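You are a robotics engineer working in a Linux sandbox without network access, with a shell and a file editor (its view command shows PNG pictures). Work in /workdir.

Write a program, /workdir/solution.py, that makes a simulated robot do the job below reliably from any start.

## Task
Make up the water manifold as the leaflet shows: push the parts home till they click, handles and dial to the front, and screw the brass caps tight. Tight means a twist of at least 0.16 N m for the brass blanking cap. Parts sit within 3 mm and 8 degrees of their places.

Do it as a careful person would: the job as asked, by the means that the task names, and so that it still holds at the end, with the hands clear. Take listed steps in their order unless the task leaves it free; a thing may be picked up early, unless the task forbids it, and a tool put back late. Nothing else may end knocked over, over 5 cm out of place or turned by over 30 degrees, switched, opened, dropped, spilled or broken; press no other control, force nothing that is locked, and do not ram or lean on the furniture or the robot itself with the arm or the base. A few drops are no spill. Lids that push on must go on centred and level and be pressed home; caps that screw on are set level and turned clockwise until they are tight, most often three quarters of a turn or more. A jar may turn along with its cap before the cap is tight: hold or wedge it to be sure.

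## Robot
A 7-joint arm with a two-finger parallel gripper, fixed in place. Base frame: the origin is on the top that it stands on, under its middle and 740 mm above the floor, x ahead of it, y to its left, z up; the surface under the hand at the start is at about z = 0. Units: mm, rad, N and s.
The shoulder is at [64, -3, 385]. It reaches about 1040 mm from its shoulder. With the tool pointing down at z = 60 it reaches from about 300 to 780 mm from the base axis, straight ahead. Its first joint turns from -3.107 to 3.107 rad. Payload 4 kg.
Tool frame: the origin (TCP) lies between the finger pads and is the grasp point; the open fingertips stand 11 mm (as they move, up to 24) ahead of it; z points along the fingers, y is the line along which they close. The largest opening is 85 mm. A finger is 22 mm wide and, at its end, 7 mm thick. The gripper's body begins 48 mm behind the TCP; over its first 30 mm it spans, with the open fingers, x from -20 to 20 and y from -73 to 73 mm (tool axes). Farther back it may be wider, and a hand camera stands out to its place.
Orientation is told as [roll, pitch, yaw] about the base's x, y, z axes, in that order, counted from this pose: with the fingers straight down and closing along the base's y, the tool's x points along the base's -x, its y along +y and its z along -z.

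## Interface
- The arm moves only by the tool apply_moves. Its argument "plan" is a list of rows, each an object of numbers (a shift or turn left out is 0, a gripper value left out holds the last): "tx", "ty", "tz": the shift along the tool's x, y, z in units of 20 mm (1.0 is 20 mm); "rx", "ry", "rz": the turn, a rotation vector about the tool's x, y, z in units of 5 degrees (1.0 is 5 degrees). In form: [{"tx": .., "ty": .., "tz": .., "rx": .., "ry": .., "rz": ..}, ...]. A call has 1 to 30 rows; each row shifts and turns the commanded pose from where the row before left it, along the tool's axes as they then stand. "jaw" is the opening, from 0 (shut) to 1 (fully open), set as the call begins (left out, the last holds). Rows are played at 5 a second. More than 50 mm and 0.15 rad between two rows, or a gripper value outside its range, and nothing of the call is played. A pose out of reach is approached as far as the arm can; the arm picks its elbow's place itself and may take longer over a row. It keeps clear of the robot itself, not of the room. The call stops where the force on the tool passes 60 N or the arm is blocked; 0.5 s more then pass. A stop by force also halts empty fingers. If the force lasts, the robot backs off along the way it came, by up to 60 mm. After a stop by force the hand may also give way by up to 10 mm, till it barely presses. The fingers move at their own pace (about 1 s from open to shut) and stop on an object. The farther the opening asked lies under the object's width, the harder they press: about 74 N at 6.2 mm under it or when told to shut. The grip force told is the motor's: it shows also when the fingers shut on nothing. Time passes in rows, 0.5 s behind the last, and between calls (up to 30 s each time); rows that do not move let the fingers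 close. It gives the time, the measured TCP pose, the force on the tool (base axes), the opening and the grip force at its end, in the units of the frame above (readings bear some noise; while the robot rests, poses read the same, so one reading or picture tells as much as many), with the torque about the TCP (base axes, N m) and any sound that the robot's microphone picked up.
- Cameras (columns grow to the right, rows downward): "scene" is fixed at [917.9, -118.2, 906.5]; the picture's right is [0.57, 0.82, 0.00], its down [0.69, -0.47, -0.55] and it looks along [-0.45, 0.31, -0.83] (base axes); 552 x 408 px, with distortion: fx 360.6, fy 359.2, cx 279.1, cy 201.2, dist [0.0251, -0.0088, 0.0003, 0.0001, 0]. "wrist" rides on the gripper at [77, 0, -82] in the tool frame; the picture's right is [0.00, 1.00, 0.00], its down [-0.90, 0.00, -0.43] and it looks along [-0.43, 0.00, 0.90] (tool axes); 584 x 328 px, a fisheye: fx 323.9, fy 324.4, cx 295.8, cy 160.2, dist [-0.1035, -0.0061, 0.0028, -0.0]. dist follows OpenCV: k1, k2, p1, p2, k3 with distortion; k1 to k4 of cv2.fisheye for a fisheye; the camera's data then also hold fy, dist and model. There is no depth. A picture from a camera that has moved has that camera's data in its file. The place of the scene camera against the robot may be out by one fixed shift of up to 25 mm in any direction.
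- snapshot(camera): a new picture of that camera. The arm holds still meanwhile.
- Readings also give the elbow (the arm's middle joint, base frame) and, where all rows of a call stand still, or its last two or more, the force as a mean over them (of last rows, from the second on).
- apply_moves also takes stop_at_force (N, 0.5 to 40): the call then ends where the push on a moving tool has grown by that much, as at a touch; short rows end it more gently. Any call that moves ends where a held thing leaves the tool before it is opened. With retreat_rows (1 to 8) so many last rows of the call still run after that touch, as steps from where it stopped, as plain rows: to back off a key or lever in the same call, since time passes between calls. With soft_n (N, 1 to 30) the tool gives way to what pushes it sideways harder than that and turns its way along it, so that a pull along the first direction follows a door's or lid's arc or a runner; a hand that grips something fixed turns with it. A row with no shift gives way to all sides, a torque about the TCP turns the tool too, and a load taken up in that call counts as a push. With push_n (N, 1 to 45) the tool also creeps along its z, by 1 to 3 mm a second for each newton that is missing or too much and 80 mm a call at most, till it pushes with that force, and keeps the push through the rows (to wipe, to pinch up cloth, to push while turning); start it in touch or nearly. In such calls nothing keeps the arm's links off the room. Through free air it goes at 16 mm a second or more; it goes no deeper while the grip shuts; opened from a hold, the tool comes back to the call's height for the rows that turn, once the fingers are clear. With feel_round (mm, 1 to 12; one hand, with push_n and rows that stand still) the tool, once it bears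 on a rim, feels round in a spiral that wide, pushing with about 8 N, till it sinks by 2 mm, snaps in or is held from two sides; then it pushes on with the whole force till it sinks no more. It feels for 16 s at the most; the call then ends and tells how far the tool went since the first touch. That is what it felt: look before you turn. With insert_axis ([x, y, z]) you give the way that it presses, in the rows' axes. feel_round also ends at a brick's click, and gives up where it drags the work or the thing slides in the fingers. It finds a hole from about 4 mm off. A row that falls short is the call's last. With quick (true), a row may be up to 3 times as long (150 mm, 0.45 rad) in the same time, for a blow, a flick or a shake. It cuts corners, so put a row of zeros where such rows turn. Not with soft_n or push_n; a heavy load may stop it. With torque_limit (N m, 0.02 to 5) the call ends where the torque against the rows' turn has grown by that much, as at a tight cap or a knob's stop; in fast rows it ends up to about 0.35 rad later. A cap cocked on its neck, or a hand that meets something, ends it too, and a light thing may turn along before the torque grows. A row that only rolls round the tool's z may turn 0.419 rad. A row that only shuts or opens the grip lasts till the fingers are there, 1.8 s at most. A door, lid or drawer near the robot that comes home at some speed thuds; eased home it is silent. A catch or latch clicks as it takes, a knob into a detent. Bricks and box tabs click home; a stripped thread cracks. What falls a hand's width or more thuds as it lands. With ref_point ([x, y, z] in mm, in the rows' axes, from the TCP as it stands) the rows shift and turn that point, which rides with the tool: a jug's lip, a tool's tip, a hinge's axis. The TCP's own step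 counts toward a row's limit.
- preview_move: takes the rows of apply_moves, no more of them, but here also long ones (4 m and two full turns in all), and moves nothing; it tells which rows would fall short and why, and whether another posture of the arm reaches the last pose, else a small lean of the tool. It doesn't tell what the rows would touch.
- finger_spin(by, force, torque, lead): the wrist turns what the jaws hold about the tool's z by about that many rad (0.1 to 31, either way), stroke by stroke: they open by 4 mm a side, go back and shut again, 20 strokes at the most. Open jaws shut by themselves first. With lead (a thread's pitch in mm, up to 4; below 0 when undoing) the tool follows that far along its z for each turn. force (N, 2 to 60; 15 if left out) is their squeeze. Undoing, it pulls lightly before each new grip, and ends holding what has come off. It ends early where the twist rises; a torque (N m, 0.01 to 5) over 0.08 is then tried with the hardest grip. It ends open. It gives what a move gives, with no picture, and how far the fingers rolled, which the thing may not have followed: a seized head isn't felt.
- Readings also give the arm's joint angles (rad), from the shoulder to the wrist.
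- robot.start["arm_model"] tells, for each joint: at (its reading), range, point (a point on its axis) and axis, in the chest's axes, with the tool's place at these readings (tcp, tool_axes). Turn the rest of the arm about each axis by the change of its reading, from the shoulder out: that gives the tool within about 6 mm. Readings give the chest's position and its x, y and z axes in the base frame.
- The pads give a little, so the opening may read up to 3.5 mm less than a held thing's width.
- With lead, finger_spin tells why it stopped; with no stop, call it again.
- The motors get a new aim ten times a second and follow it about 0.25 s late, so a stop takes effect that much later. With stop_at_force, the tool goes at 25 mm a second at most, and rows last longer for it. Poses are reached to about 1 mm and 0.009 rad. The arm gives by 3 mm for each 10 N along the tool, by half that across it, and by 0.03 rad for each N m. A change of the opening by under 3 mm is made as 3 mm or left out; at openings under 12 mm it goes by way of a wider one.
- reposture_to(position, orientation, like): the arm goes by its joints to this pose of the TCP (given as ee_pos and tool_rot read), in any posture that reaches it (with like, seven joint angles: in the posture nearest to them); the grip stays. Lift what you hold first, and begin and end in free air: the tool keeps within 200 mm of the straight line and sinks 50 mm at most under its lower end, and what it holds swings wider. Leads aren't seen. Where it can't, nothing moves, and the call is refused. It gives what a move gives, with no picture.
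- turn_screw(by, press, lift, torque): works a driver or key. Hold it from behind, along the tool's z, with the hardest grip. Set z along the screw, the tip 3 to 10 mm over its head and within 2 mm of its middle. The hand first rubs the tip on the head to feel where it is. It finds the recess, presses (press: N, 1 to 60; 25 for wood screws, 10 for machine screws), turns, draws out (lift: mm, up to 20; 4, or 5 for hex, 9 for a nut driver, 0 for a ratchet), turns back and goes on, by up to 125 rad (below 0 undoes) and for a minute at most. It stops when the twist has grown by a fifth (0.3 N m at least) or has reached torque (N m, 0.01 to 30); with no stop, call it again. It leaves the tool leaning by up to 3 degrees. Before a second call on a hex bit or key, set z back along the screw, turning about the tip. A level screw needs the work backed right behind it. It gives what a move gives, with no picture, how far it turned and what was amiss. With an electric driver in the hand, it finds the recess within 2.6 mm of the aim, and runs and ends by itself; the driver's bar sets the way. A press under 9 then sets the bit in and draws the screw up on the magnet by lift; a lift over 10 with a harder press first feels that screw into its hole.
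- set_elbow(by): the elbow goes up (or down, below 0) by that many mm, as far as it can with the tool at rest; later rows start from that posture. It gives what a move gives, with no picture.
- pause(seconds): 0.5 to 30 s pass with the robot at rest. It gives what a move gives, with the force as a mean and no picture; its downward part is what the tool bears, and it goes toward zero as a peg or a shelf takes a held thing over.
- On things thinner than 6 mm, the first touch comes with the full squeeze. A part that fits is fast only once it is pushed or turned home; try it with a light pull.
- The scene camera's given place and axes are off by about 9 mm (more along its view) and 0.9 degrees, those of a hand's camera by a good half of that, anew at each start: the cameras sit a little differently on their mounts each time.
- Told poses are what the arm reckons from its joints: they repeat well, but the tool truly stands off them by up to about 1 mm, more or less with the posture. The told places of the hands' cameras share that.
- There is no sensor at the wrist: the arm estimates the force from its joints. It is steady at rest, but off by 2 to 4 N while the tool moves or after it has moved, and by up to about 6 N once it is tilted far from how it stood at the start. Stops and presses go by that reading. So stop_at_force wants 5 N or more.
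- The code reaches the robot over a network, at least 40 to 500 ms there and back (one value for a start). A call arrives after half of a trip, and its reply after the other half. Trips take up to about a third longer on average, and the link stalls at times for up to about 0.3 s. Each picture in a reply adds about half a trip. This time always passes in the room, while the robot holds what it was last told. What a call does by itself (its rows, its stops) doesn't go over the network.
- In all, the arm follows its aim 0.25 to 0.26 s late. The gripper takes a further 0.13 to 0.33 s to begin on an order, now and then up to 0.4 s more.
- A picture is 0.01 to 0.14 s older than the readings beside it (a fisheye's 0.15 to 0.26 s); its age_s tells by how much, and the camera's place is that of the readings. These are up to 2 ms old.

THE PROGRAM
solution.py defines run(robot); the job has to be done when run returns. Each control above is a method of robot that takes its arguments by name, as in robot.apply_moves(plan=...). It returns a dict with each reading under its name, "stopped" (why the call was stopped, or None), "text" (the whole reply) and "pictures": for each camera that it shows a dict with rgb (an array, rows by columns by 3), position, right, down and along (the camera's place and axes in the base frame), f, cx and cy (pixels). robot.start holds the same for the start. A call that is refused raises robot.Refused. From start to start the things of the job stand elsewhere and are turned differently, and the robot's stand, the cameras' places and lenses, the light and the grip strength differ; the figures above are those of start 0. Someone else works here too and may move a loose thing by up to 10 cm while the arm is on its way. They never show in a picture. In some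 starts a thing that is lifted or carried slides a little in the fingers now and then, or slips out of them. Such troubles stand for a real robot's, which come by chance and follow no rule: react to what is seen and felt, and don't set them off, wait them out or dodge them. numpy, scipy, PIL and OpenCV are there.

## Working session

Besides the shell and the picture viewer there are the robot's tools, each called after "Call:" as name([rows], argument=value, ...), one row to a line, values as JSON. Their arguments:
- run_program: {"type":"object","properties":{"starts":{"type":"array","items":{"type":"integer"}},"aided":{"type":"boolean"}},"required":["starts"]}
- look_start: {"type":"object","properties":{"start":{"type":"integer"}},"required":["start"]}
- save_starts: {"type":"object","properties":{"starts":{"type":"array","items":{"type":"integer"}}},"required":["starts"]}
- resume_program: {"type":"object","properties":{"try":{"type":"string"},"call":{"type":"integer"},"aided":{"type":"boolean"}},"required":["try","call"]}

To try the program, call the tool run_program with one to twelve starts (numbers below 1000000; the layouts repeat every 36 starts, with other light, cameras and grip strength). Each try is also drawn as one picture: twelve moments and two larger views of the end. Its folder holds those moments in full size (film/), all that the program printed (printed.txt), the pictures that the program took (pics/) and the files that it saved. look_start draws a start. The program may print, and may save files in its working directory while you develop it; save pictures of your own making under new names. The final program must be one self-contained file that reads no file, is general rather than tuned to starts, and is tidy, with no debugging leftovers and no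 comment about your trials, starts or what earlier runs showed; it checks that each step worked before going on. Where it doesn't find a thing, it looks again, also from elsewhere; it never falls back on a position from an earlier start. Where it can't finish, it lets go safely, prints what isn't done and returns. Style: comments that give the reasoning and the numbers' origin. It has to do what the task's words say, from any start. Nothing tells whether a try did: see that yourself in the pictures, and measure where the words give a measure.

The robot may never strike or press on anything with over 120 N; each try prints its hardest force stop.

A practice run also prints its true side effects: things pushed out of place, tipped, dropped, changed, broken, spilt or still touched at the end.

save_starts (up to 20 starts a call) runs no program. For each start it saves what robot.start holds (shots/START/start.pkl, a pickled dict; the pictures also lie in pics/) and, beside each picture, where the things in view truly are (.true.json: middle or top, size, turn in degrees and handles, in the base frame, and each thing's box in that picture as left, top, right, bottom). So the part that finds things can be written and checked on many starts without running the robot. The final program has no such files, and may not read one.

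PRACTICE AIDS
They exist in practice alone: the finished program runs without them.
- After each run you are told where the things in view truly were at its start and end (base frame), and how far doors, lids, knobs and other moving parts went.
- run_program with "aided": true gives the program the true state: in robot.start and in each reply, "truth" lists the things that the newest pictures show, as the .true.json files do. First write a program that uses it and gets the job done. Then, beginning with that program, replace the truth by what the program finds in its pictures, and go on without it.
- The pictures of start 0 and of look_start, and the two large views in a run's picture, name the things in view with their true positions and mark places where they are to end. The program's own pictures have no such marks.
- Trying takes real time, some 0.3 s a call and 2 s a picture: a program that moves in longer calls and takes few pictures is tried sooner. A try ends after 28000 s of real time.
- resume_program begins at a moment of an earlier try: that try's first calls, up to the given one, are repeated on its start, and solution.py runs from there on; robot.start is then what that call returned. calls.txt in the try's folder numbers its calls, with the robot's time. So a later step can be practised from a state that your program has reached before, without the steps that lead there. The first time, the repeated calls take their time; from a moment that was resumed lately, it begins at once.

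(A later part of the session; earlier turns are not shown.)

```bash
cd /workdir && sed -n 345,380p src/s1_model.py; sed -n 1,75p src/s2_arm.py
```

```text
def rack():
    return Thing("rack", [box((-411.5, 62, 0), (-171.5, 108, 28))])


def leaflet():
    """An A3 card that leans back by 30 degrees on two gussets; the origin lies under its middle."""
    foot, ridge = np.array([0, -96, 0]), np.array([0, 57, 265])
    card = Solid(frame((foot + ridge) / 2, ridge - foot, X), (210, 1, 153), "white")
    steps = [box((-208, -94 + 0.577 * (z + 30), z), (208, 96 - 0.147 * z, z + 30)) for z in range(0, 240, 30)]
    return Thing("leaflet", [card] + steps)


def stand():
    """The robot's own pedestal, plate, first link and pole.  It will not come within 6 mm of the plate."""
    solids = [rod(0, 72, 102, at=(10, 0, 0)), box((-111, -133, 66), (124, 226, 104)),
              rod(98, 440, 55, at=(60, 0, 0)), rod(98, 112, 47, at=(-58, 175, 0)),
              rod(98, 1400, 32, at=(-58, 175, 0))]
    return Thing("stand", solids, np.eye(4))


def walls():
    """The wall behind the bench and the shutters at its far end, in the manifold's frame."""
    solids = [box((-1500, 445, -100), (1500, 900, 1800)), box((595, -1500, -100), (1100, 900, 1800))]
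    return Thing("walls", solids, kind="room")


def floor_space(height):
    """All room up to a height, for the time in which a thing that may be so high has not been found."""
    return Thing("floor space", [box((-1500, -1500, -100), (1500, 1500, height))], np.eye(4), "room")


# ---------------------------------------------------------------------------- the arm

OPEN = 85
SHOULDER = np.array([60., 0, 385])      # where the first two joints' axes cross
UPPER_ARM, FOREARM = 421, 314
WRIST = 309                             # from the TCP back to the wrist's middle joint
DOWN = np.diag([1., -1, -1, 1])         # fingers down, camera outwards: the last joint's middle
UPRIGHT = np.diag([-1., 1, -1])         # the tool's axes where its told orientation is zero
SPRING = 0.38                           # mm that the arm gives for each N of downward push


def fingertip(width):
    """How far the fingertips stand ahead of the TCP: the fingers swing on 57 mm links."""
    return 24.3 - 57.15 * (1 - np.cos(np.arcsin((width / 2 - 5.5) / 57.15)))


def hand_body():
    """Palm, body, camera and the arm's last links, in the tool frame."""
    return Thing("hand", [box((-20, -45, -88), (20, 45, -47)), rod(-140, -80, 38), rod(-355, -140, 45),
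                          box((-52, -25, -116), (0, 25, -80)), box((30, -15, -111), (96, 15, -79)),
                          box((0, -48, -161), (78, 48, -136))], np.eye(4))


BODY_POINTS = np.concatenate([s.skin(14 if s.half[2] < 50 else 25) for s in hand_body().solids])
BODY_POINTS = BODY_POINTS[hand_body().distance(BODY_POINTS) > -0.1]


@functools.lru_cache(maxsize=64)
def hand_points(width):
    """Points on the hand's surface at this opening, in the tool frame."""
    tip, half = fingertip(width), width / 2
    knots = [-90, -68, tip - 44, tip - 30, tip - 17, tip]
    knuckle = 60 + 0.14 * width
    points = []
    for z in spaced(-90, tip, 6):
        outer = np.interp(z, knots, [knuckle, knuckle, half + 29, half + 15, half + 9, half + 7])
        inner = np.interp(z, knots, [30, 30, half + 3, half, half, half])
        side = np.interp(z, knots, [20, 20, 19, 12, 11, 11])
        section = np.r_[lattice([-side, side], spaced(inner, outer - 8, 10), [z]),
                        lattice([-min(side, 14), 0, min(side, 14)], [outer], [z])]
        points += [section, section * [1, -1, 1]]
    return np.concatenate(points + [BODY_POINTS])


def tool_pose(reading):
    pose = shift(reading["ee_pos"])
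    pose[:3, :3] = Rotation.from_euler("xyz", reading["tool_rot"]).as_matrix() @ UPRIGHT
    return pose


def lean_of(tool):
    return np.arccos(np.clip(-tool[2, 2], -1, 1))


def to_polar(pose):
    """A tool pose as the arm feels it: bearing, reach and height of the wrist, lean (2), spin."""
    wrist = pose[:3, 3] - WRIST * pose[:3, 2] - SHOULDER
    bearing = np.arctan2(wrist[1], wrist[0])
    local = turn(-Z * bearing) @ pose
    lean = np.cross(-Z, local[:3, 2])
    lean *= np.arccos(np.clip(-local[2, 2], -1, 1)) / max(np.linalg.norm(lean), 1e-9)
    spin = yaw_of(DOWN @ turn(-lean) @ local)
    return np.array([bearing, np.hypot(*wrist[:2]), wrist[2], lean[0], lean[1], spin])


def from_polar(bearing, reach, height, lean_x, lean_y, spin):
    return (shift(SHOULDER) @ turn(Z * bearing) @ shift([reach, 0, height]) @ turn([lean_x, lean_y, 0])
            @ DOWN @ turn(Z * spin) @ shift(Z * WRIST))


def strain(pose):
    """How awkward a pose is for the arm with its elbow up: 0 is easy, inf is out of reach."""
    bearing, reach, height, _, _, spin = to_polar(pose)
```

```bash
cd /workdir && cat src/s5_job.py
```

```text
# ---------------------------------------------------------------------------- the job

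TIGHT = 0.3                     # N m: the 0.16 that is asked for, and the wrist's friction
TRIES = 8
FRONT_TOLERANCE = 4 * DEG       # 8 degrees are allowed; a look is good to about 1


def kit():
    """The parts in the leaflet's order, each with its port's place and the height of its foot."""
    pipes = [pipe("long pipe", 96), pipe("short pipe", 66), pipe("long pipe", 96), pipe("short pipe", 66)]
    fittings = [valve("blue"), valve("red"), valve("green"), coupler()]
    ends = [cap(), cap(), cap(), gauge()]
    for x, lower, middle, upper in zip(PORTS, pipes, fittings, ends):
        lower.place = x, PORT_FLOOR
        middle.place = x, PORT_FLOOR + lower.length - SOCKET_DEPTH
        upper.place = x, middle.place[1] + middle.length - (CAP_SET if upper.kind == "cap" else SOCKET_DEPTH)
        upper.base = middle
    # The red valve is the lowest, so its cap goes on while its neighbours leave the most room.
    return pipes + fittings + [ends[1], ends[0], ends[2], ends[3]]


class Job:
    def __init__(self, robot):
        self.parts = kit()
        self.scene = Scene(robot, self.parts)
        self.arm, self.camera = self.scene.arm, self.scene.camera
        self.planner = Planner(self.arm)
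        self.held = None            # the part in the hand, and the hold with which it was taken
        self.done = []
        self.clicks_due = 0         # how many clicks the present step has to make
        self.pushes_unanswered = 0  # how often it has given the firmest push and heard no click

    def run(self):
        self.persist(self.scene.survey)
        for part in self.parts:
            part.seat = self.scene.manifold.pose @ shift([part.place[0], 0, part.place[1]]) @ turn(-Z * np.pi / 2)
        for part in self.parts:
            self.arm.sounds, self.planner.tried = "", []
            self.clicks_due, self.pushes_unanswered = int(part.kind != "cap"), 0
            self.persist(self.mount, part)
            self.done.append(part)

    def persist(self, step, *arguments):
        """Tries a step until it works.  Every try begins with an empty hand and a new look."""
        for tries_left in reversed(range(TRIES)):
            try:
                return step(*arguments)
            except Trouble as trouble:
                print("trouble:", trouble)
                self.recover()
                if not tries_left:
                    raise

    def mount(self, part):
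        if part.kind == "cap" and (part.seated or "pop" in self.arm.sounds):
            self.restore_valve(part)
        for _ in range(6):
            if not part.seated:
                self.bring(part)
        if not part.seated:
            raise Trouble(f"the {part.name} is still not within the hand's reach")
        if part.kind == "cap":
            self.screw(part)
        else:
            self.secure(part)

    # ------------------------------------------------------------------------ carrying

    def bring(self, part):
        """Sets the part loosely on its seat or, if it lies awkwardly for that, gets it to a better spot."""
        self.scene.inspect(part)
        # The hand keeps ample room round it, and less only where it has to.
        if not (any(self.put_on_seat(part, margin) or self.put_aside(part, margin) for margin in (7, 2.5))
                or self.push_out(part) or self.put_aside(part, 1)):
            raise Trouble(f"the hand finds no hold on the {part.name}")

    def put_on_seat(self, part, margin):
        start = self.arm.pose, self.arm.angles
        plan = not self.scene.leans(part) and self.planner.fitting(part, part.pose, part.seat, start, margin)
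        if plan:
            self.pick(part, plan[0])
            self.insert(plan[1])
        return bool(plan)

    def push_out(self, part):
        plan = self.planner.pushing(part)
        if plan:
            print("push", part.name, plan[0][:3, 3].round(), plan[1][:3, 3].round())
            self.planner.tried.append(plan[0])
            self.arm.go(shift(Z * 30) @ plan[0], 0)
            self.arm.feel(self.arm.aim(plan[0]), TOUCH, step=3)
            self.arm.feel(shift((plan[1] - plan[0])[:3, 3]) @ self.arm.pose, TOUCH + 2)
            self.arm.move(shift(Z * 30) @ self.arm.pose)
        return bool(plan)

    def put_aside(self, part, margin):
        plan = self.planner.resting(part, part.seat, self.scene.manifold.pose, (self.arm.pose, self.arm.angles), margin)
        if plan:
            self.pick(part, plan[0])
            self.set_down(plan[1])
        return bool(plan)

    def pick(self, part, hold):
        arm = self.arm
        self.planner.tried.append(hold.tool)
        arm.go(hold.hover, hold.opening)
        if not self.scene.bears_out(part, self.camera.shoot()):
            part.pose = None
            raise Trouble(f"the {part.name} is no longer where it was")
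        # The fingertips may well meet the bench at the very end.
        touched = arm.feel(hold.tool @ shift(-Z * 12), TOUCH + 2) or arm.feel(arm.aim(hold.tool), TOUCH + 2, step=3)
        if touched and np.linalg.norm(difference(arm.measured, hold.tool)[0]) > 4:
            arm.move(hold.hover)
            raise Trouble(f"the hand met something on its way to the {part.name}")
        arm.grip(0)
        if abs(arm.width - hold.width + 1) > 4:
            width = arm.width
            arm.grip(hold.opening)
            arm.move(hold.hover)
            raise Trouble(f"the jaws closed to {width:.0f} mm, which is not the {part.name}")
        # The jaws have centred the part between them; the other way it lies as far off as the hand stands.
        hold.tool = hold.tool @ shift(difference(hold.tool, arm.measured)[0] * [1, 0, 1])
        hold.width = arm.width
        self.held, part.pose, part.seated = (part, hold), None, False
        arm.load = carry(np.linalg.inv(hold.tool) @ hold.part_pose, part.skin)
        if arm.feel(hold.lifted, 25):
            raise Trouble(f"the {part.name} is caught")

    def carry_to(self, placed):
        """Carries the held part to above a pose.  Returns the tool pose that puts it there."""
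        part, hold = self.held
        goal = hold.tool_for(placed)
        self.planner.tried.append(goal)
        self.arm.go(shift(Z * ABOVE) @ goal)
        if self.arm.width < hold.width - 4:
            raise Trouble(f"the {part.name} has slipped out")
        return goal

    def release(self, placed):
        arm = self.arm
        part, hold = self.held
        arm.grip(min(hold.width + 13, OPEN))
        self.held, arm.load, part.pose = None, None, placed
        arm.move(shift(Z * 60) @ arm.pose)

    def set_down(self, placed):
        goal = self.carry_to(placed)
        self.arm.feel(shift(Z * 4) @ goal, TOUCH) or self.arm.feel(shift(-Z * 8) @ goal, TOUCH, step=2)
        self.release(placed)

    def insert(self, placed):
        """Lowers the held part into its socket, or a cap over its thread, and lets go."""
        arm = self.arm
        part = self.held[0]
        goal = self.carry_to(placed)
        if part.kind == "cap":
            # The thread pulls a cap to its middle, and the hand would then pull the valve askew.
            # So the cap is let go half way on, and slides down the rest by itself.
            heights, entered = (20, 12, 7.5, 2.5), 4
        else:
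            # A push fit slides freely up to its last millimetre.
            heights, entered = (36, 29, 7), 14

        def height():
            return arm.measured[2, 3] - goal[2, 3]

        for stage in heights:
            touched = arm.feel(arm.aim(shift(Z * stage) @ goal), TOUCH - (stage < 5), step=1.5 if stage < 5 else 3)
            if touched:
                break
            last = (arm.measured - goal)[:2, 3].round(1) if stage != heights[-1] else last
        print(f"  insert {part.name}: touched {touched} at {(arm.measured - goal)[:3, 3].round(1)} F {arm.force}", locals().get("last"))
        if touched and height() > entered and part.kind != "cap":
            arm.play([arm.pose] * 5, push_n=10, feel_round=6, insert_axis=(-arm.pose[2, :3]).tolist())
            print("  feel_round", arm.reading["stopped"], (arm.measured - goal)[:3, 3].round(1))
            arm.pose = arm.measured
        if touched and height() > entered:
            arm.move(shift(Z * 30) @ arm.pose)
            raise Trouble(f"the {part.name} does not go onto its seat")
        part.seated, part.turned = True, 0
        self.release(placed.copy())

    def recover(self):
        """Leaves the hand empty and in free air.  A part that it still holds is put back where it was."""
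        arm = self.arm
        arm.pose = arm.measured
        if self.held:
            part, hold = self.held
            try:
                if arm.width > hold.width - 4 and arm.opening == 0:
                    self.set_down(hold.part_pose)
            except Trouble as trouble:
                print("trouble:", trouble)
        if self.held or arm.opening < arm.width - 1:
            self.held, arm.load = None, None
            arm.grip(min(arm.width + 13, OPEN))
        if arm.pose[2, 3] < 280:
            ways = [straight(arm.pose, goal, 17) for goal in (shift(Z * 50) @ arm.pose, arm.pose @ shift(-Z * 50))]
            arm.play(max(ways, key=lambda way: arm.clearance(way, round(arm.width), limit=10).sum()))

    # ------------------------------------------------------------------------ making fast

    @property
    def open_joints(self):
        """How many push fits have yet to click.  One that is pulled askew comes apart with a pop."""
        return self.clicks_due + self.arm.sounds.count("pop") - self.arm.sounds.count("snap")

    def take_top(self, part, hold):
        """Brings the open jaws round the upper end of a seated part."""
        arm, depth = self.arm, part.top_hold[1]
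        self.planner.tried.append(hold.tool)
        arm.go(shift(Z * (depth + 25)) @ hold.tool, hold.opening)
        if arm.feel(shift(Z * 10) @ hold.tool, TOUCH + 2) or arm.feel(arm.aim(hold.tool), TOUCH + 2):
            raise Trouble(f"the hand met something at the {part.name}")

    def leave_top(self, part):
        self.arm.move(shift(Z * (part.top_hold[1] + 25)) @ self.arm.pose)

    def secure(self, part):
        """Turns a seated part to the front and presses it home."""
        if part.has_front:
            self.turn_to_front(part)
        if self.open_joints > 0:
            self.press(part)
            if part.has_front and abs(self.scene.measure_front(part)) > 1.5 * FRONT_TOLERANCE:
                raise Trouble(f"the {part.name} has turned under the push")

    def turn_to_front(self, part):
        arm = self.arm
        for _ in range(8):
            error, fast = self.scene.measure_front(part), self.open_joints <= 0
            if abs(error) < FRONT_TOLERANCE * (1.5 if fast else 1):
                return
            hold, path = self.planner.turning(part, -error)
            self.take_top(part, hold)
            arm.grip(0 if fast else hold.width - 4)
            print("  width", arm.width)
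            # A part that has clicked does not turn, so it is drawn out of its catch first.
            while self.open_joints <= 0 and arm.pose[2, 3] < hold.tool[2, 3] + 15:
                arm.play([shift(Z * 1.5) @ arm.pose] * 2)
            if self.open_joints <= 0:
                raise Trouble(f"the {part.name} does not come out of its catch")
            arm.follow([shift(Z * 3 * fast) @ pose for pose in path])
            arm.grip(hold.opening)
            self.leave_top(part)
        raise Trouble(f"the {part.name} does not turn to the front")

    def press(self, part):
        """Pushes on the part's upper end with the shut fingertips until all joints below have clicked."""
        arm = self.arm
        tool = self.planner.pressing(part)
        self.planner.tried.append(tool)
        arm.go(shift(Z * 32) @ tool, 0)
        touched = arm.feel(shift(Z * 6) @ tool, TOUCH)
        idle = arm.force
        if not (touched or arm.feel(arm.aim(shift(-Z * 9) @ tool), TOUCH, step=2)):
            part.pose, part.seated = None, False
            raise Trouble(f"the {part.name} is not on its seat")
        first, drift, log = arm.pose, np.zeros(3), []
        while self.open_joints > 0 and arm.force[2] < FIRM - 2:
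            if not -4 < arm.measured[2, 3] - tool[2, 3] < 12 or arm.pose[2, 3] < tool[2, 3] - 35:
                break
            # The arm gives sideways under a push, and 5 N from the side undo a joint.  So the hand
            # follows the side force, and goes on drifting that way (it takes 0.5 mm for each N).
            side = (arm.force - idle) * [1, 1, 0]
            drift = (drift + 0.12 * side).clip(-1.5, 1.5)
            down = min(7, FIRM - arm.force[2]) * SPRING
            if arm.play([shift(drift + 0.2 * side - Z * down) @ arm.pose] * 2):
                break
            log.append(f"{arm.measured[2, 3] - tool[2, 3]:.1f}/{(arm.force - idle).round().astype(int).tolist()}")
        height = arm.measured[2, 3] - tool[2, 3]
        print(f"  press {part.name}: lean {lean_of(tool) / DEG:.0f}", *log, (arm.measured - tool)[:2, 3].round(1), arm.sounds)
        arm.follow(straight(arm.pose, first, 6) + straight(first, shift(Z * 32) @ first, 12))
        if abs(height) > 3.5:
            raise Trouble(f"the {part.name} stands {height:.0f} mm off its height")
        if self.open_joints > 0:
            # Two clicks at once may sound as one, so what stays silent under two such pushes is home.
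            self.pushes_unanswered += 1
            if self.pushes_unanswered < 2:
                raise Trouble(f"the {part.name} has not clicked")
            self.clicks_due -= self.open_joints

    def spin(self, cap):
        """Turns a cap on its valve, stroke by stroke.  Tells whether the twist rose to TIGHT.

        A hand that is 1 mm off the cap's axis wrenches the valve out of its catch.  But shut jaws
        pull the hand onto that axis, so it is learnt from where they stand, at each end of each stroke.
        """
        arm, hold = self.arm, self.planner.screwing(cap)
        self.take_top(cap, hold)
        start, stroke = hold.tool, turn(Z * STROKE)
        free_run = 2 * np.pi * CAP_TRAVEL / PITCH - 0.8
        pops, tight = arm.sounds.count("pop"), False

        def centred(share):
            closing = arm.measured[:3, 1]
            print(f"   {cap.turned:.1f} off {(arm.measured - start)[:3, 3].round(1)} F {arm.force} w {arm.width} c {(start - hold.tool)[:2, 3].round(1)} {arm.sounds}")
            return shift(share * closing * (closing @ (arm.measured - start)[:3, 3])) @ start

        for pose in (stroke, np.eye(4)):
            arm.roll(start @ pose)
            arm.grip(hold.width - 3)
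            start = centred(1)
            arm.grip(hold.opening)
        while not tight and cap.turned < free_run + 8 and arm.sounds.count("pop") == pops:
            arm.roll(start)
            arm.grip(hold.width - 3)
            if arm.width < hold.width - 2.5:
                break
            start = centred(0.3)
            if cap.turned < free_run - 0.1:
                # This light grip slips before it could strip a thread that is tight sooner.
                angle = min(STROKE, free_run - cap.turned)
                arm.roll(start @ turn(Z * angle) @ shift(Z * PITCH * angle / (2 * np.pi)))
                start = centred(0.3)
            else:
                angle = 1
                tight = "torque asked for" in (arm.call("finger_spin", by=angle, torque=TIGHT, lead=PITCH) or "")
                arm.pose, arm.opening = arm.measured, arm.width
                print(f"  finger_spin {arm.reading['fingers rolled']} {arm.reading['stopped']} {arm.sounds}")
            cap.turned += angle
            arm.grip(hold.opening)
        arm.grip(hold.opening)
        self.leave_top(cap)
        return tight and arm.sounds.count("pop") == pops

    def screw(self, cap):
        """Screws a cap tight, and checks that it has gone down its thread and that its valve has held."""
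        pops = self.arm.sounds.count("pop")
        tight = self.spin(cap)
        depth = self.scene.measure_depth(cap)
        if self.arm.sounds.count("pop") > pops or not self.valve_holds(cap):
            cap.turned -= STROKE
            raise Trouble(f"the {cap.base.name} has come loose")
        if depth < CAP_TRAVEL - 3:
            self.take_off(cap)
            raise Trouble("the cap has not gone down its thread")
        if not tight:
            cap.turned -= 4
            raise Trouble("the cap does not get tight")

    def valve_holds(self, cap):
        return self.open_joints <= 0 and abs(self.scene.measure_front(cap.base)) < 1.75 * FRONT_TOLERANCE

    def restore_valve(self, cap):
        """Fits a valve anew that has come loose or turned.  It does not click home with its cap on."""
        if not self.valve_holds(cap):
            if cap.seated:
                self.take_off(cap)
            self.secure(cap.base)

    def take_off(self, cap):
        """Unscrews a cap and sets it on the bench.  Under a push a loose valve follows by about a third."""
        arm, hold = self.arm, self.planner.screwing(cap)
        self.take_top(cap, hold)
        for _ in range(int(2 * max(cap.turned, 0) / STROKE) + 4):
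            arm.roll(hold.tool @ turn(Z * STROKE))
            arm.grip(0)
            arm.play([arm.pose] * 2 + straight(arm.pose, hold.tool, 30), push_n=12)
            arm.pose = arm.measured
            arm.grip(hold.opening)
            arm.move(hold.tool)
        self.leave_top(cap)
        cap.pose, cap.turned = cap.seat.copy(), 0
        if not any(self.put_aside(cap, margin) for margin in (7, 2.5)):
            raise Trouble("the hand finds no way to take the cap off")


def run(robot):
    job = Job(robot)
    try:
        job.run()
    except Trouble:
        print("not done:", ", ".join(part.name for part in job.parts if part not in job.done))
    else:
        print("the manifold is made up")
```

```bash
cd /workdir && cat src/s4_plan.py
```

```text
# ---------------------------------------------------------------------------- holds and places

HOVER = 90              # the hand waits this far behind a hold, where the camera sees the part well
ABOVE = 45              # a carried part stops this far above its place, clear of any socket's rim
BENCH_GAP = 2           # left between the fingertips and the bench
TOUCH = 7               # a push that is surely a touch: the force reading drifts by up to 4 N
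FIRM = 54               # above the firmest push fit (45 N) and below the arm's own stop (60 N)
PUSH = 40               # how far a part is pushed out of a tight spot at one go
STROKE = 90 * DEG       # the jaws then feel a cap's axis from two sides, at a stroke's two ends


class Hold:
    """A tool pose that grips a part; part_pose is the part's pose, maybe taken end for end."""

    def __init__(self, tool, part_pose, width, cost=0):
        self.tool, self.part_pose, self.width, self.cost = tool, part_pose, width, cost
        self.opening = None
        self.lifted = shift(Z * 30) @ tool

    @property
    def hover(self):
        return self.tool @ shift(-Z * HOVER)

    def tool_for(self, part_pose):
        return part_pose @ np.linalg.inv(self.part_pose) @ self.tool


def leaning_tools(closing, lean):
    """Both tool orientations that close along a direction and lean about it."""
    level = unit(np.cross(closing, Z))
    z = np.cross(closing, level) * np.cos(lean) - level * np.sin(lean)
    return [frame((0, 0, 0), z, np.cross(side * closing, z)) for side in (1, -1)]


def upright_holds(part, pose):
    """Holds from above on a part that stands on one of its ends."""
    width, depth = part.top_hold
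    upside_down = pose[2, 2] < 0
    if upside_down and part.kind == "valve":
        width, depth = 27, 11
    top = carry(pose, np.array([Z * (0 if upside_down else part.length)]))[0]
    sides = [(bearing * DEG, width, 0) for bearing in range(0, 180, 15)]
    if part.kind == "gauge":
        # It is held by its two faces, or else by its rim.
        sides = [(yaw_of(pose), width, 0), (yaw_of(pose) + np.pi / 2, 50, 0.5)]
    for (bearing, width, cost), lean in itertools.product(sides, np.arange(-60, 61, 15) * DEG):
        for tool in leaning_tools(heading(bearing), lean):
            tip = top + (tool[:3, 2] - Z) * depth / 2
            tip[2] = max(tip[2], top[2] - part.length + BENCH_GAP + 1 + 11 * abs(np.sin(lean)))
            yield Hold(shift(tip) @ tool @ shift(-Z * fingertip(width)), pose, width, cost + abs(lean) * 3)


def pinch(part, pose, middle, closing, width, leans, cost=0, deep=True):
    """Holds round a point of a lying part.  The fingertips go down to what it lies on, or only 4 mm past the point."""
    ground = max(carry(pose, part.skin)[:, 2].min(), 0) + BENCH_GAP + 4 * (part.kind == "cap")
    for lean in np.array(leans) * DEG:
        for tool in leaning_tools(closing, lean):
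            # With the pads' ends at the point, their lowest corner would stand this far above the ground.
            room = middle[2] - 11 * abs(tool[2, 0]) - (width / 2 + 13) * abs(closing[2]) - ground
            down = unit(closing * closing[2] - Z)
            tip = middle + 11 * (tool[:3, 2] - down * (down @ tool[:3, 2]))
            tip += down * (room / -down[2] if deep else 4 - 11 * abs(np.sin(lean)))
            if deep or room > 4 - 11 * abs(np.sin(lean)):
                yield Hold(shift(tip) @ tool @ shift(-Z * fingertip(width)), pose, width,
                           cost + 4 * max(0, abs(lean) - 50 * DEG))


def lying_holds(part, pose, loose):
    """Holds on a lying part.  Leaning towards its upper end lets the hand stand it up."""
    axis = pose[:3, 2]
    across = unit(np.cross(Z, axis))
    places = [(pose[:3, 3] + axis * along + across * offset * np.sign(across @ pose[:3, 0]), width, offset)
              for along, width, offset in part.pinches]
    on_rim = part.kind == "gauge" and abs(pose[2, 0]) < 0.5
    if on_rim:
        places[0] = places[0][0], part.top_hold[0], 0
    yield from pinch(part, pose, places[0][0], across, places[0][1], range(-60, 61, 5))
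    if not loose:
        return
    # What lies against a fixture may still be had near one end, by a shallow grip, by a hand that
    # tilts so that one finger stays above the fixture, or from end to end.
    leans = range(-60, 61, 15)
    for i, (middle, width, _) in enumerate(places):
        is_round = i or not part.has_front
        for tilt in (0, -12, 12, -24, 24) if is_round else (0,):
            closing = turn(axis * tilt * DEG)[:3, :3] @ across
            cost = 0.3 + 0.4 * i + abs(tilt) / 20
            yield from pinch(part, pose, middle, closing, width, leans, cost + 0.5, deep=False)
            if i and not tilt:
                yield from pinch(part, pose, middle, closing, width, leans, cost)
    if part.kind == "gauge" and not on_rim:
        for angle in (-50, -25, 25, 50):
            yield from pinch(part, pose, places[0][0], turn(Z * angle * DEG)[:3, :3] @ across, 50, leans, 0.5)
    elif part.length < 70:
        for side, deep in itertools.product((0, -6, 6), (True, False)):
            middle = pose[:3, 3] + axis * part.length / 2 + across * side
            yield from pinch(part, pose, middle, axis, part.length, leans, 1 + abs(side) / 10 + 0.5 * (not deep), deep)


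def holds(part, pose, loose=False):
    """The holds in which the jaws square a part up for fitting; loose ones only serve to move it."""
    if is_upright(pose):
        return list(upright_holds(part, pose))
    ends = [pose, pose @ upside_down(part.length)] if part.reversible else [pose]
    return [hold for end in ends for hold in lying_holds(part, end, loose)]


class Planner:
    """Chooses how to hold a part and where to take it."""

    def __init__(self, arm):
        self.arm = arm
        self.tried = []             # tool poses of the present step's earlier tries

    def cost(self, tool):
        """The arm's strain at a pose; a new try prefers other poses than those that have failed."""
        like = [difference(tool, other) for other in self.tried]
        return strain(tool) + 2 * sum(np.linalg.norm(move) < 25 and np.linalg.norm(spin) < 0.3 for move, spin in like)

    def is_free(self, tools, opening, part, margin):
        lowest = carry(np.array(tools), hand_points(opening))[..., 2].min()
        return lowest > BENCH_GAP - 1 and self.arm.clearance(tools, opening, ignore=[part], limit=margin).min() >= margin

    def free_holds(self, part, candidates, margin):
        """The holds that the hand can come down to and lift from, with cost and opening, cheapest first."""
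        found = []
        for hold in candidates:
            hold.cost += max(self.cost(hold.tool), strain(hold.hover), strain(shift(Z * 40) @ hold.tool))
            way = [hold.tool @ shift(-Z * back) for back in (0, 20, 45, HOVER)]
            for extra, cost in ((20, 0), (11, 1), (7, 2)):
                hold.opening = min(hold.width + extra, OPEN)
                if (hold.cost < np.inf and self.is_free(way[:1], hold.opening, part, margin)
                        and self.is_free(way[1:], hold.opening, part, margin)):
                    if not self.is_free([shift(Z * up) @ hold.tool for up in (20, 45, 70)], hold.opening, part, margin):
                        # Under the robot's plate, say, the only way out is the way in.
                        hold.lifted, cost = hold.hover, cost + 3
                    hold.cost += cost
                    found.append(hold)
                    break
        return sorted(found, key=lambda hold: hold.cost)

    def placings(self, part, hold, poses, margin):
        """Of (cost, pose) pairs those to which the hold can bring the part, with the arm's cost added."""
        options = []
        for cost, placed in poses:
            tool = hold.tool_for(placed)
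            spin = to_polar(tool)[5]
            cost += self.cost(tool) + 4 * max(0, lean_of(tool) - 45 * DEG)
            options.append((cost + 0.25 * abs(spin - to_polar(hold.tool)[5]) + 0.3 * abs(spin), placed))
        for cost, placed in sorted(options, key=lambda option: option[0]):
            way = [shift(Z * up) @ hold.tool_for(placed) for up in (1, 15, 35, 60)]
            if cost < np.inf and self.is_free(way, min(hold.width + 12, OPEN), part, margin):
                yield cost, placed

    def rehearse(self, part, hold, places, start):
        """The first of the places that the arm can go through with, and its state there; or None."""
        arm, way_in_and_out = self.arm, straight(hold.hover, hold.tool, 30) + straight(hold.tool, hold.lifted, 30)
        try:
            gripping = arm.joints.track(arm.plan(*start, hold.hover, hold.opening)[2], way_in_and_out)
        except NoWay:
            return None
        load = carry(np.linalg.inv(hold.tool) @ hold.part_pose, part.skin)
        for placed in places if gripping is not None else ():
            above = shift(Z * ABOVE) @ hold.tool_for(placed)
            try:
                angles = arm.plan(hold.lifted, gripping, above, hold.width, load, ignore=[part])[2]
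            except NoWay:
                continue
            if arm.joints.track(angles, [hold.tool_for(placed)]) is not None:
                return placed, (above, angles)
        return None

    def fitting(self, part, pose, seat, start, margin):
        """A hold on the part at this pose, and the pose in which that puts it on its seat; or None."""
        # With more lean than this the hand would lie on the manifold.
        candidates = [h for h in holds(part, pose) if lean_of(h.tool_for(seat)) < 71 * DEG]
        turns = [((part.has_front and angle != 0) * (0.8 + abs(angle) / 180), seat @ turn(Z * angle * DEG))
                 for angle in range(-180, 180, 15)]
        options = []
        for hold in self.free_holds(part, candidates, margin)[:24]:
            places = list(itertools.islice(self.placings(part, hold, turns, margin), 7))[::3]
            if places:
                options.append((hold.cost + places[0][0], hold, [placed for _, placed in places]))
        for _, hold, places in sorted(options, key=lambda option: option[0])[:8]:
            result = self.rehearse(part, hold, places, start)
            if result:
                return hold, result[0]
        return None

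    def spots(self, part, bench):
        """Places round the manifold with room for a part and for the hand, the handiest first."""
        points = carry(bench, lattice(np.arange(-440, 450, 40), np.arange(-240, 250, 40), [20]))
        room = gaps([t for t in self.arm.obstacles() if t is not part], points, 130)
        radius = np.hypot(*(points - SHOULDER)[:, :2].T)
        cost = np.abs(radius - 520) / 100 + (130 - room) / 30 + np.linalg.norm(points - part.middle, axis=1) / 500
        chosen = []
        for i in np.argsort(cost):
            if room[i] > 55 and all(np.linalg.norm(points[i] - other) > 100 for other in chosen):
                chosen.append(points[i])
        return [point * [1, 1, 0] for point in chosen[:6]]

    def resting(self, part, seat, bench, start, margin):
        """A hold and a place on the bench from which the part can then be fitted; or None."""
        def rests(hold):
            """The ways of resting that leave the jaws as level as they were, and the hand above the bench."""
            tools = [(hold.tool_for(rest), rest) for rest in part.handy]
            return [rest for tool, rest in tools if abs(tool[2, 1]) < abs(hold.tool[2, 1]) + 0.2 and lean_of(tool) < 61 * DEG]

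        candidates = self.free_holds(part, [h for h in holds(part, part.pose, loose=True) if rests(h)], margin)
        for spot, hold in itertools.product(self.spots(part, bench), candidates[:4] + candidates[4:40:6]):
            poses = [shift(spot) @ turn(Z * yaw * DEG) @ rest for rest in rests(hold) for yaw in range(0, 360, 30)]
            # The next hold is easiest with the part's upper end towards the robot.
            poses = [(1 + placed[:3, 2] @ unit(spot - SHOULDER * [1, 1, 0]), placed) for placed in poses]
            for _, placed in itertools.islice(self.placings(part, hold, poses, 8), 3):
                result = self.rehearse(part, hold, [placed], start)
                if result and self.fitting(part, placed, seat, result[1], 7):
                    return hold, placed
        return None

    def pushing(self, part):
        """For a part that no hold fits, the poses between which the shut fingertips push it into the open; or None."""
        things, skin = [t for t in self.arm.obstacles() if t is not part], carry(part.pose, part.skin)
        ways = []
        for way in map(heading, np.arctan2(*part.pose[1::-1, 2]) + np.arange(0, 360, 20) * DEG):
            rooms = gaps(things, skin + 2 * Z + np.linspace(0, PUSH, 5)[:, None, None] * way, 30)
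            if rooms.min() > rooms[0].min() - 1.5:
                radius = np.hypot(*(part.middle + PUSH * way - SHOULDER)[:2])
                ways.append((abs(radius - 520) / 15 - rooms[-1].mean(), way))
        leans = [np.eye(4)] + [turn(heading(a * DEG) * lean * DEG) for lean in (20, 35, 50) for a in range(0, 360, 45)]
        tips = hand_points(0)[hand_points(0)[:, 2] > 0] - fingertip(0) * Z
        for _, way in sorted(ways, key=lambda option: option[0]):
            rear, options = skin[skin @ way < (skin @ way).min() + 4], []
            for lean, spin, side in itertools.product(leans, range(4), (0, -7, 7)):
                tool = lean @ frame((0, 0, 0), -Z, way) @ turn(Z * spin * np.pi / 2)
                tip = rear.mean(0) + side * np.cross(Z, way) - 19 * way
                tip[2] = max(rear[:, 2].min() - 8, skin[:, 2].min(), 0) + 3.5 - carry(tool, tips)[:, 2].min()
                tool = shift(tip) @ tool @ shift(-Z * fingertip(0))
                options.append((self.cost(tool) + lean_of(tool) + abs(side) / 10, tool))
            for cost, tool in sorted(options, key=lambda option: option[0]):
                path = straight(tool, shift((PUSH + 10) * way) @ tool, 12)
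                if (cost < np.inf and self.is_free(path + [shift(Z * 30) @ path[-1]], 0, part, 2)
                        and self.is_free([shift(Z * up) @ tool for up in (0, 15, 30)], 0, None, 2) and strain(path[-1]) < np.inf):
                    return tool, path[-1]
        return None

    def pressing(self, part):
        """The tool pose in which the shut fingertips rest on a seated part's upper end."""
        top, options = carry(part.pose, part.length * Z[None])[0], []
        # Close to the robot the hand has to lean.  It then pushes with the long outer edge of one
        # fingertip, and that edge has to lie across the gauge's round head.
        for yaw in (90, 270) if part.kind == "gauge" else range(0, 360, 15):
            for lean in np.arange(-30, 31, 10) * DEG:
                tool = (shift(top) @ turn(Z * (yaw_of(part.pose) + yaw * DEG)) @ DOWN @ turn(X * lean)
                        @ shift([0, -7 * np.sign(lean), -fingertip(0)]))
                spin = to_polar(tool)[5]
                cost = max(self.cost(tool), strain(shift(-Z * FIRM * SPRING) @ tool)) + 4 * abs(lean)
                options.append((cost + 0.3 * abs(spin) + 0.3 * abs(spin - to_polar(self.arm.pose)[5]), tool))
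        for cost, tool in sorted(options, key=lambda option: option[0]):
            if cost < np.inf and self.is_free([tool, shift(Z * 30) @ tool], 0, part, 5):
                return tool
        raise NoWay(f"the hand cannot get on top of the {part.name}")

    def turning(self, part, angle):
        """A hold on a seated part, and the tool poses that turn it by the angle, or by as much of it as they can."""
        holds = [h for h in upright_holds(part, part.pose) if lean_of(h.tool) < 31 * DEG]
        holds = self.free_holds(part, holds, 4)
        for share in (1, 0.5, 0.25):
            steps = np.sign(angle) * spaced(0, abs(share * angle), 0.12)[1:]
            # Seen from above the tool's spin runs clockwise.
            for hold in sorted(holds, key=lambda h: h.cost + abs(to_polar(h.tool)[5] - share * angle / 2)):
                path = [hold.tool_for(part.pose @ turn(Z * step)) for step in steps]
                if (abs(to_polar(hold.tool)[5] - share * angle) < 2.6 and max(map(strain, path)) < np.inf
                        and self.is_free(path, hold.opening, part, 4)):
                    return hold, path
        raise NoWay(f"the hand cannot turn the {part.name}")

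    def screwing(self, cap):
        """An upright hold at which a stroke begins; it is deep enough for all of the cap's way down."""
        options, width = [], cap.top_hold[0]
        for yaw in range(0, 360, 15):
            tool = shift(Z * (fingertip(width) - 2.5)) @ cap.seat @ turn(Z * yaw * DEG) @ DOWN
            # The last joint is kept away from its ends, where the others would have to help it.
            options.append((self.cost(tool) + abs(to_polar(tool)[5] + STROKE / 2), Hold(tool, cap.seat, width)))
        for cost, hold in sorted(options, key=lambda option: option[0]):
            hold.opening = width + 10
            way = [shift(Z * 30) @ hold.tool] + [hold.tool @ turn(Z * a) for a in spaced(0, STROKE, 0.3)]
            if cost < np.inf and self.arm.clearance(way, hold.opening, ignore=[cap, cap.base]).min() > 3:
                return hold
        raise NoWay("the hand cannot get on top of the cap")
```

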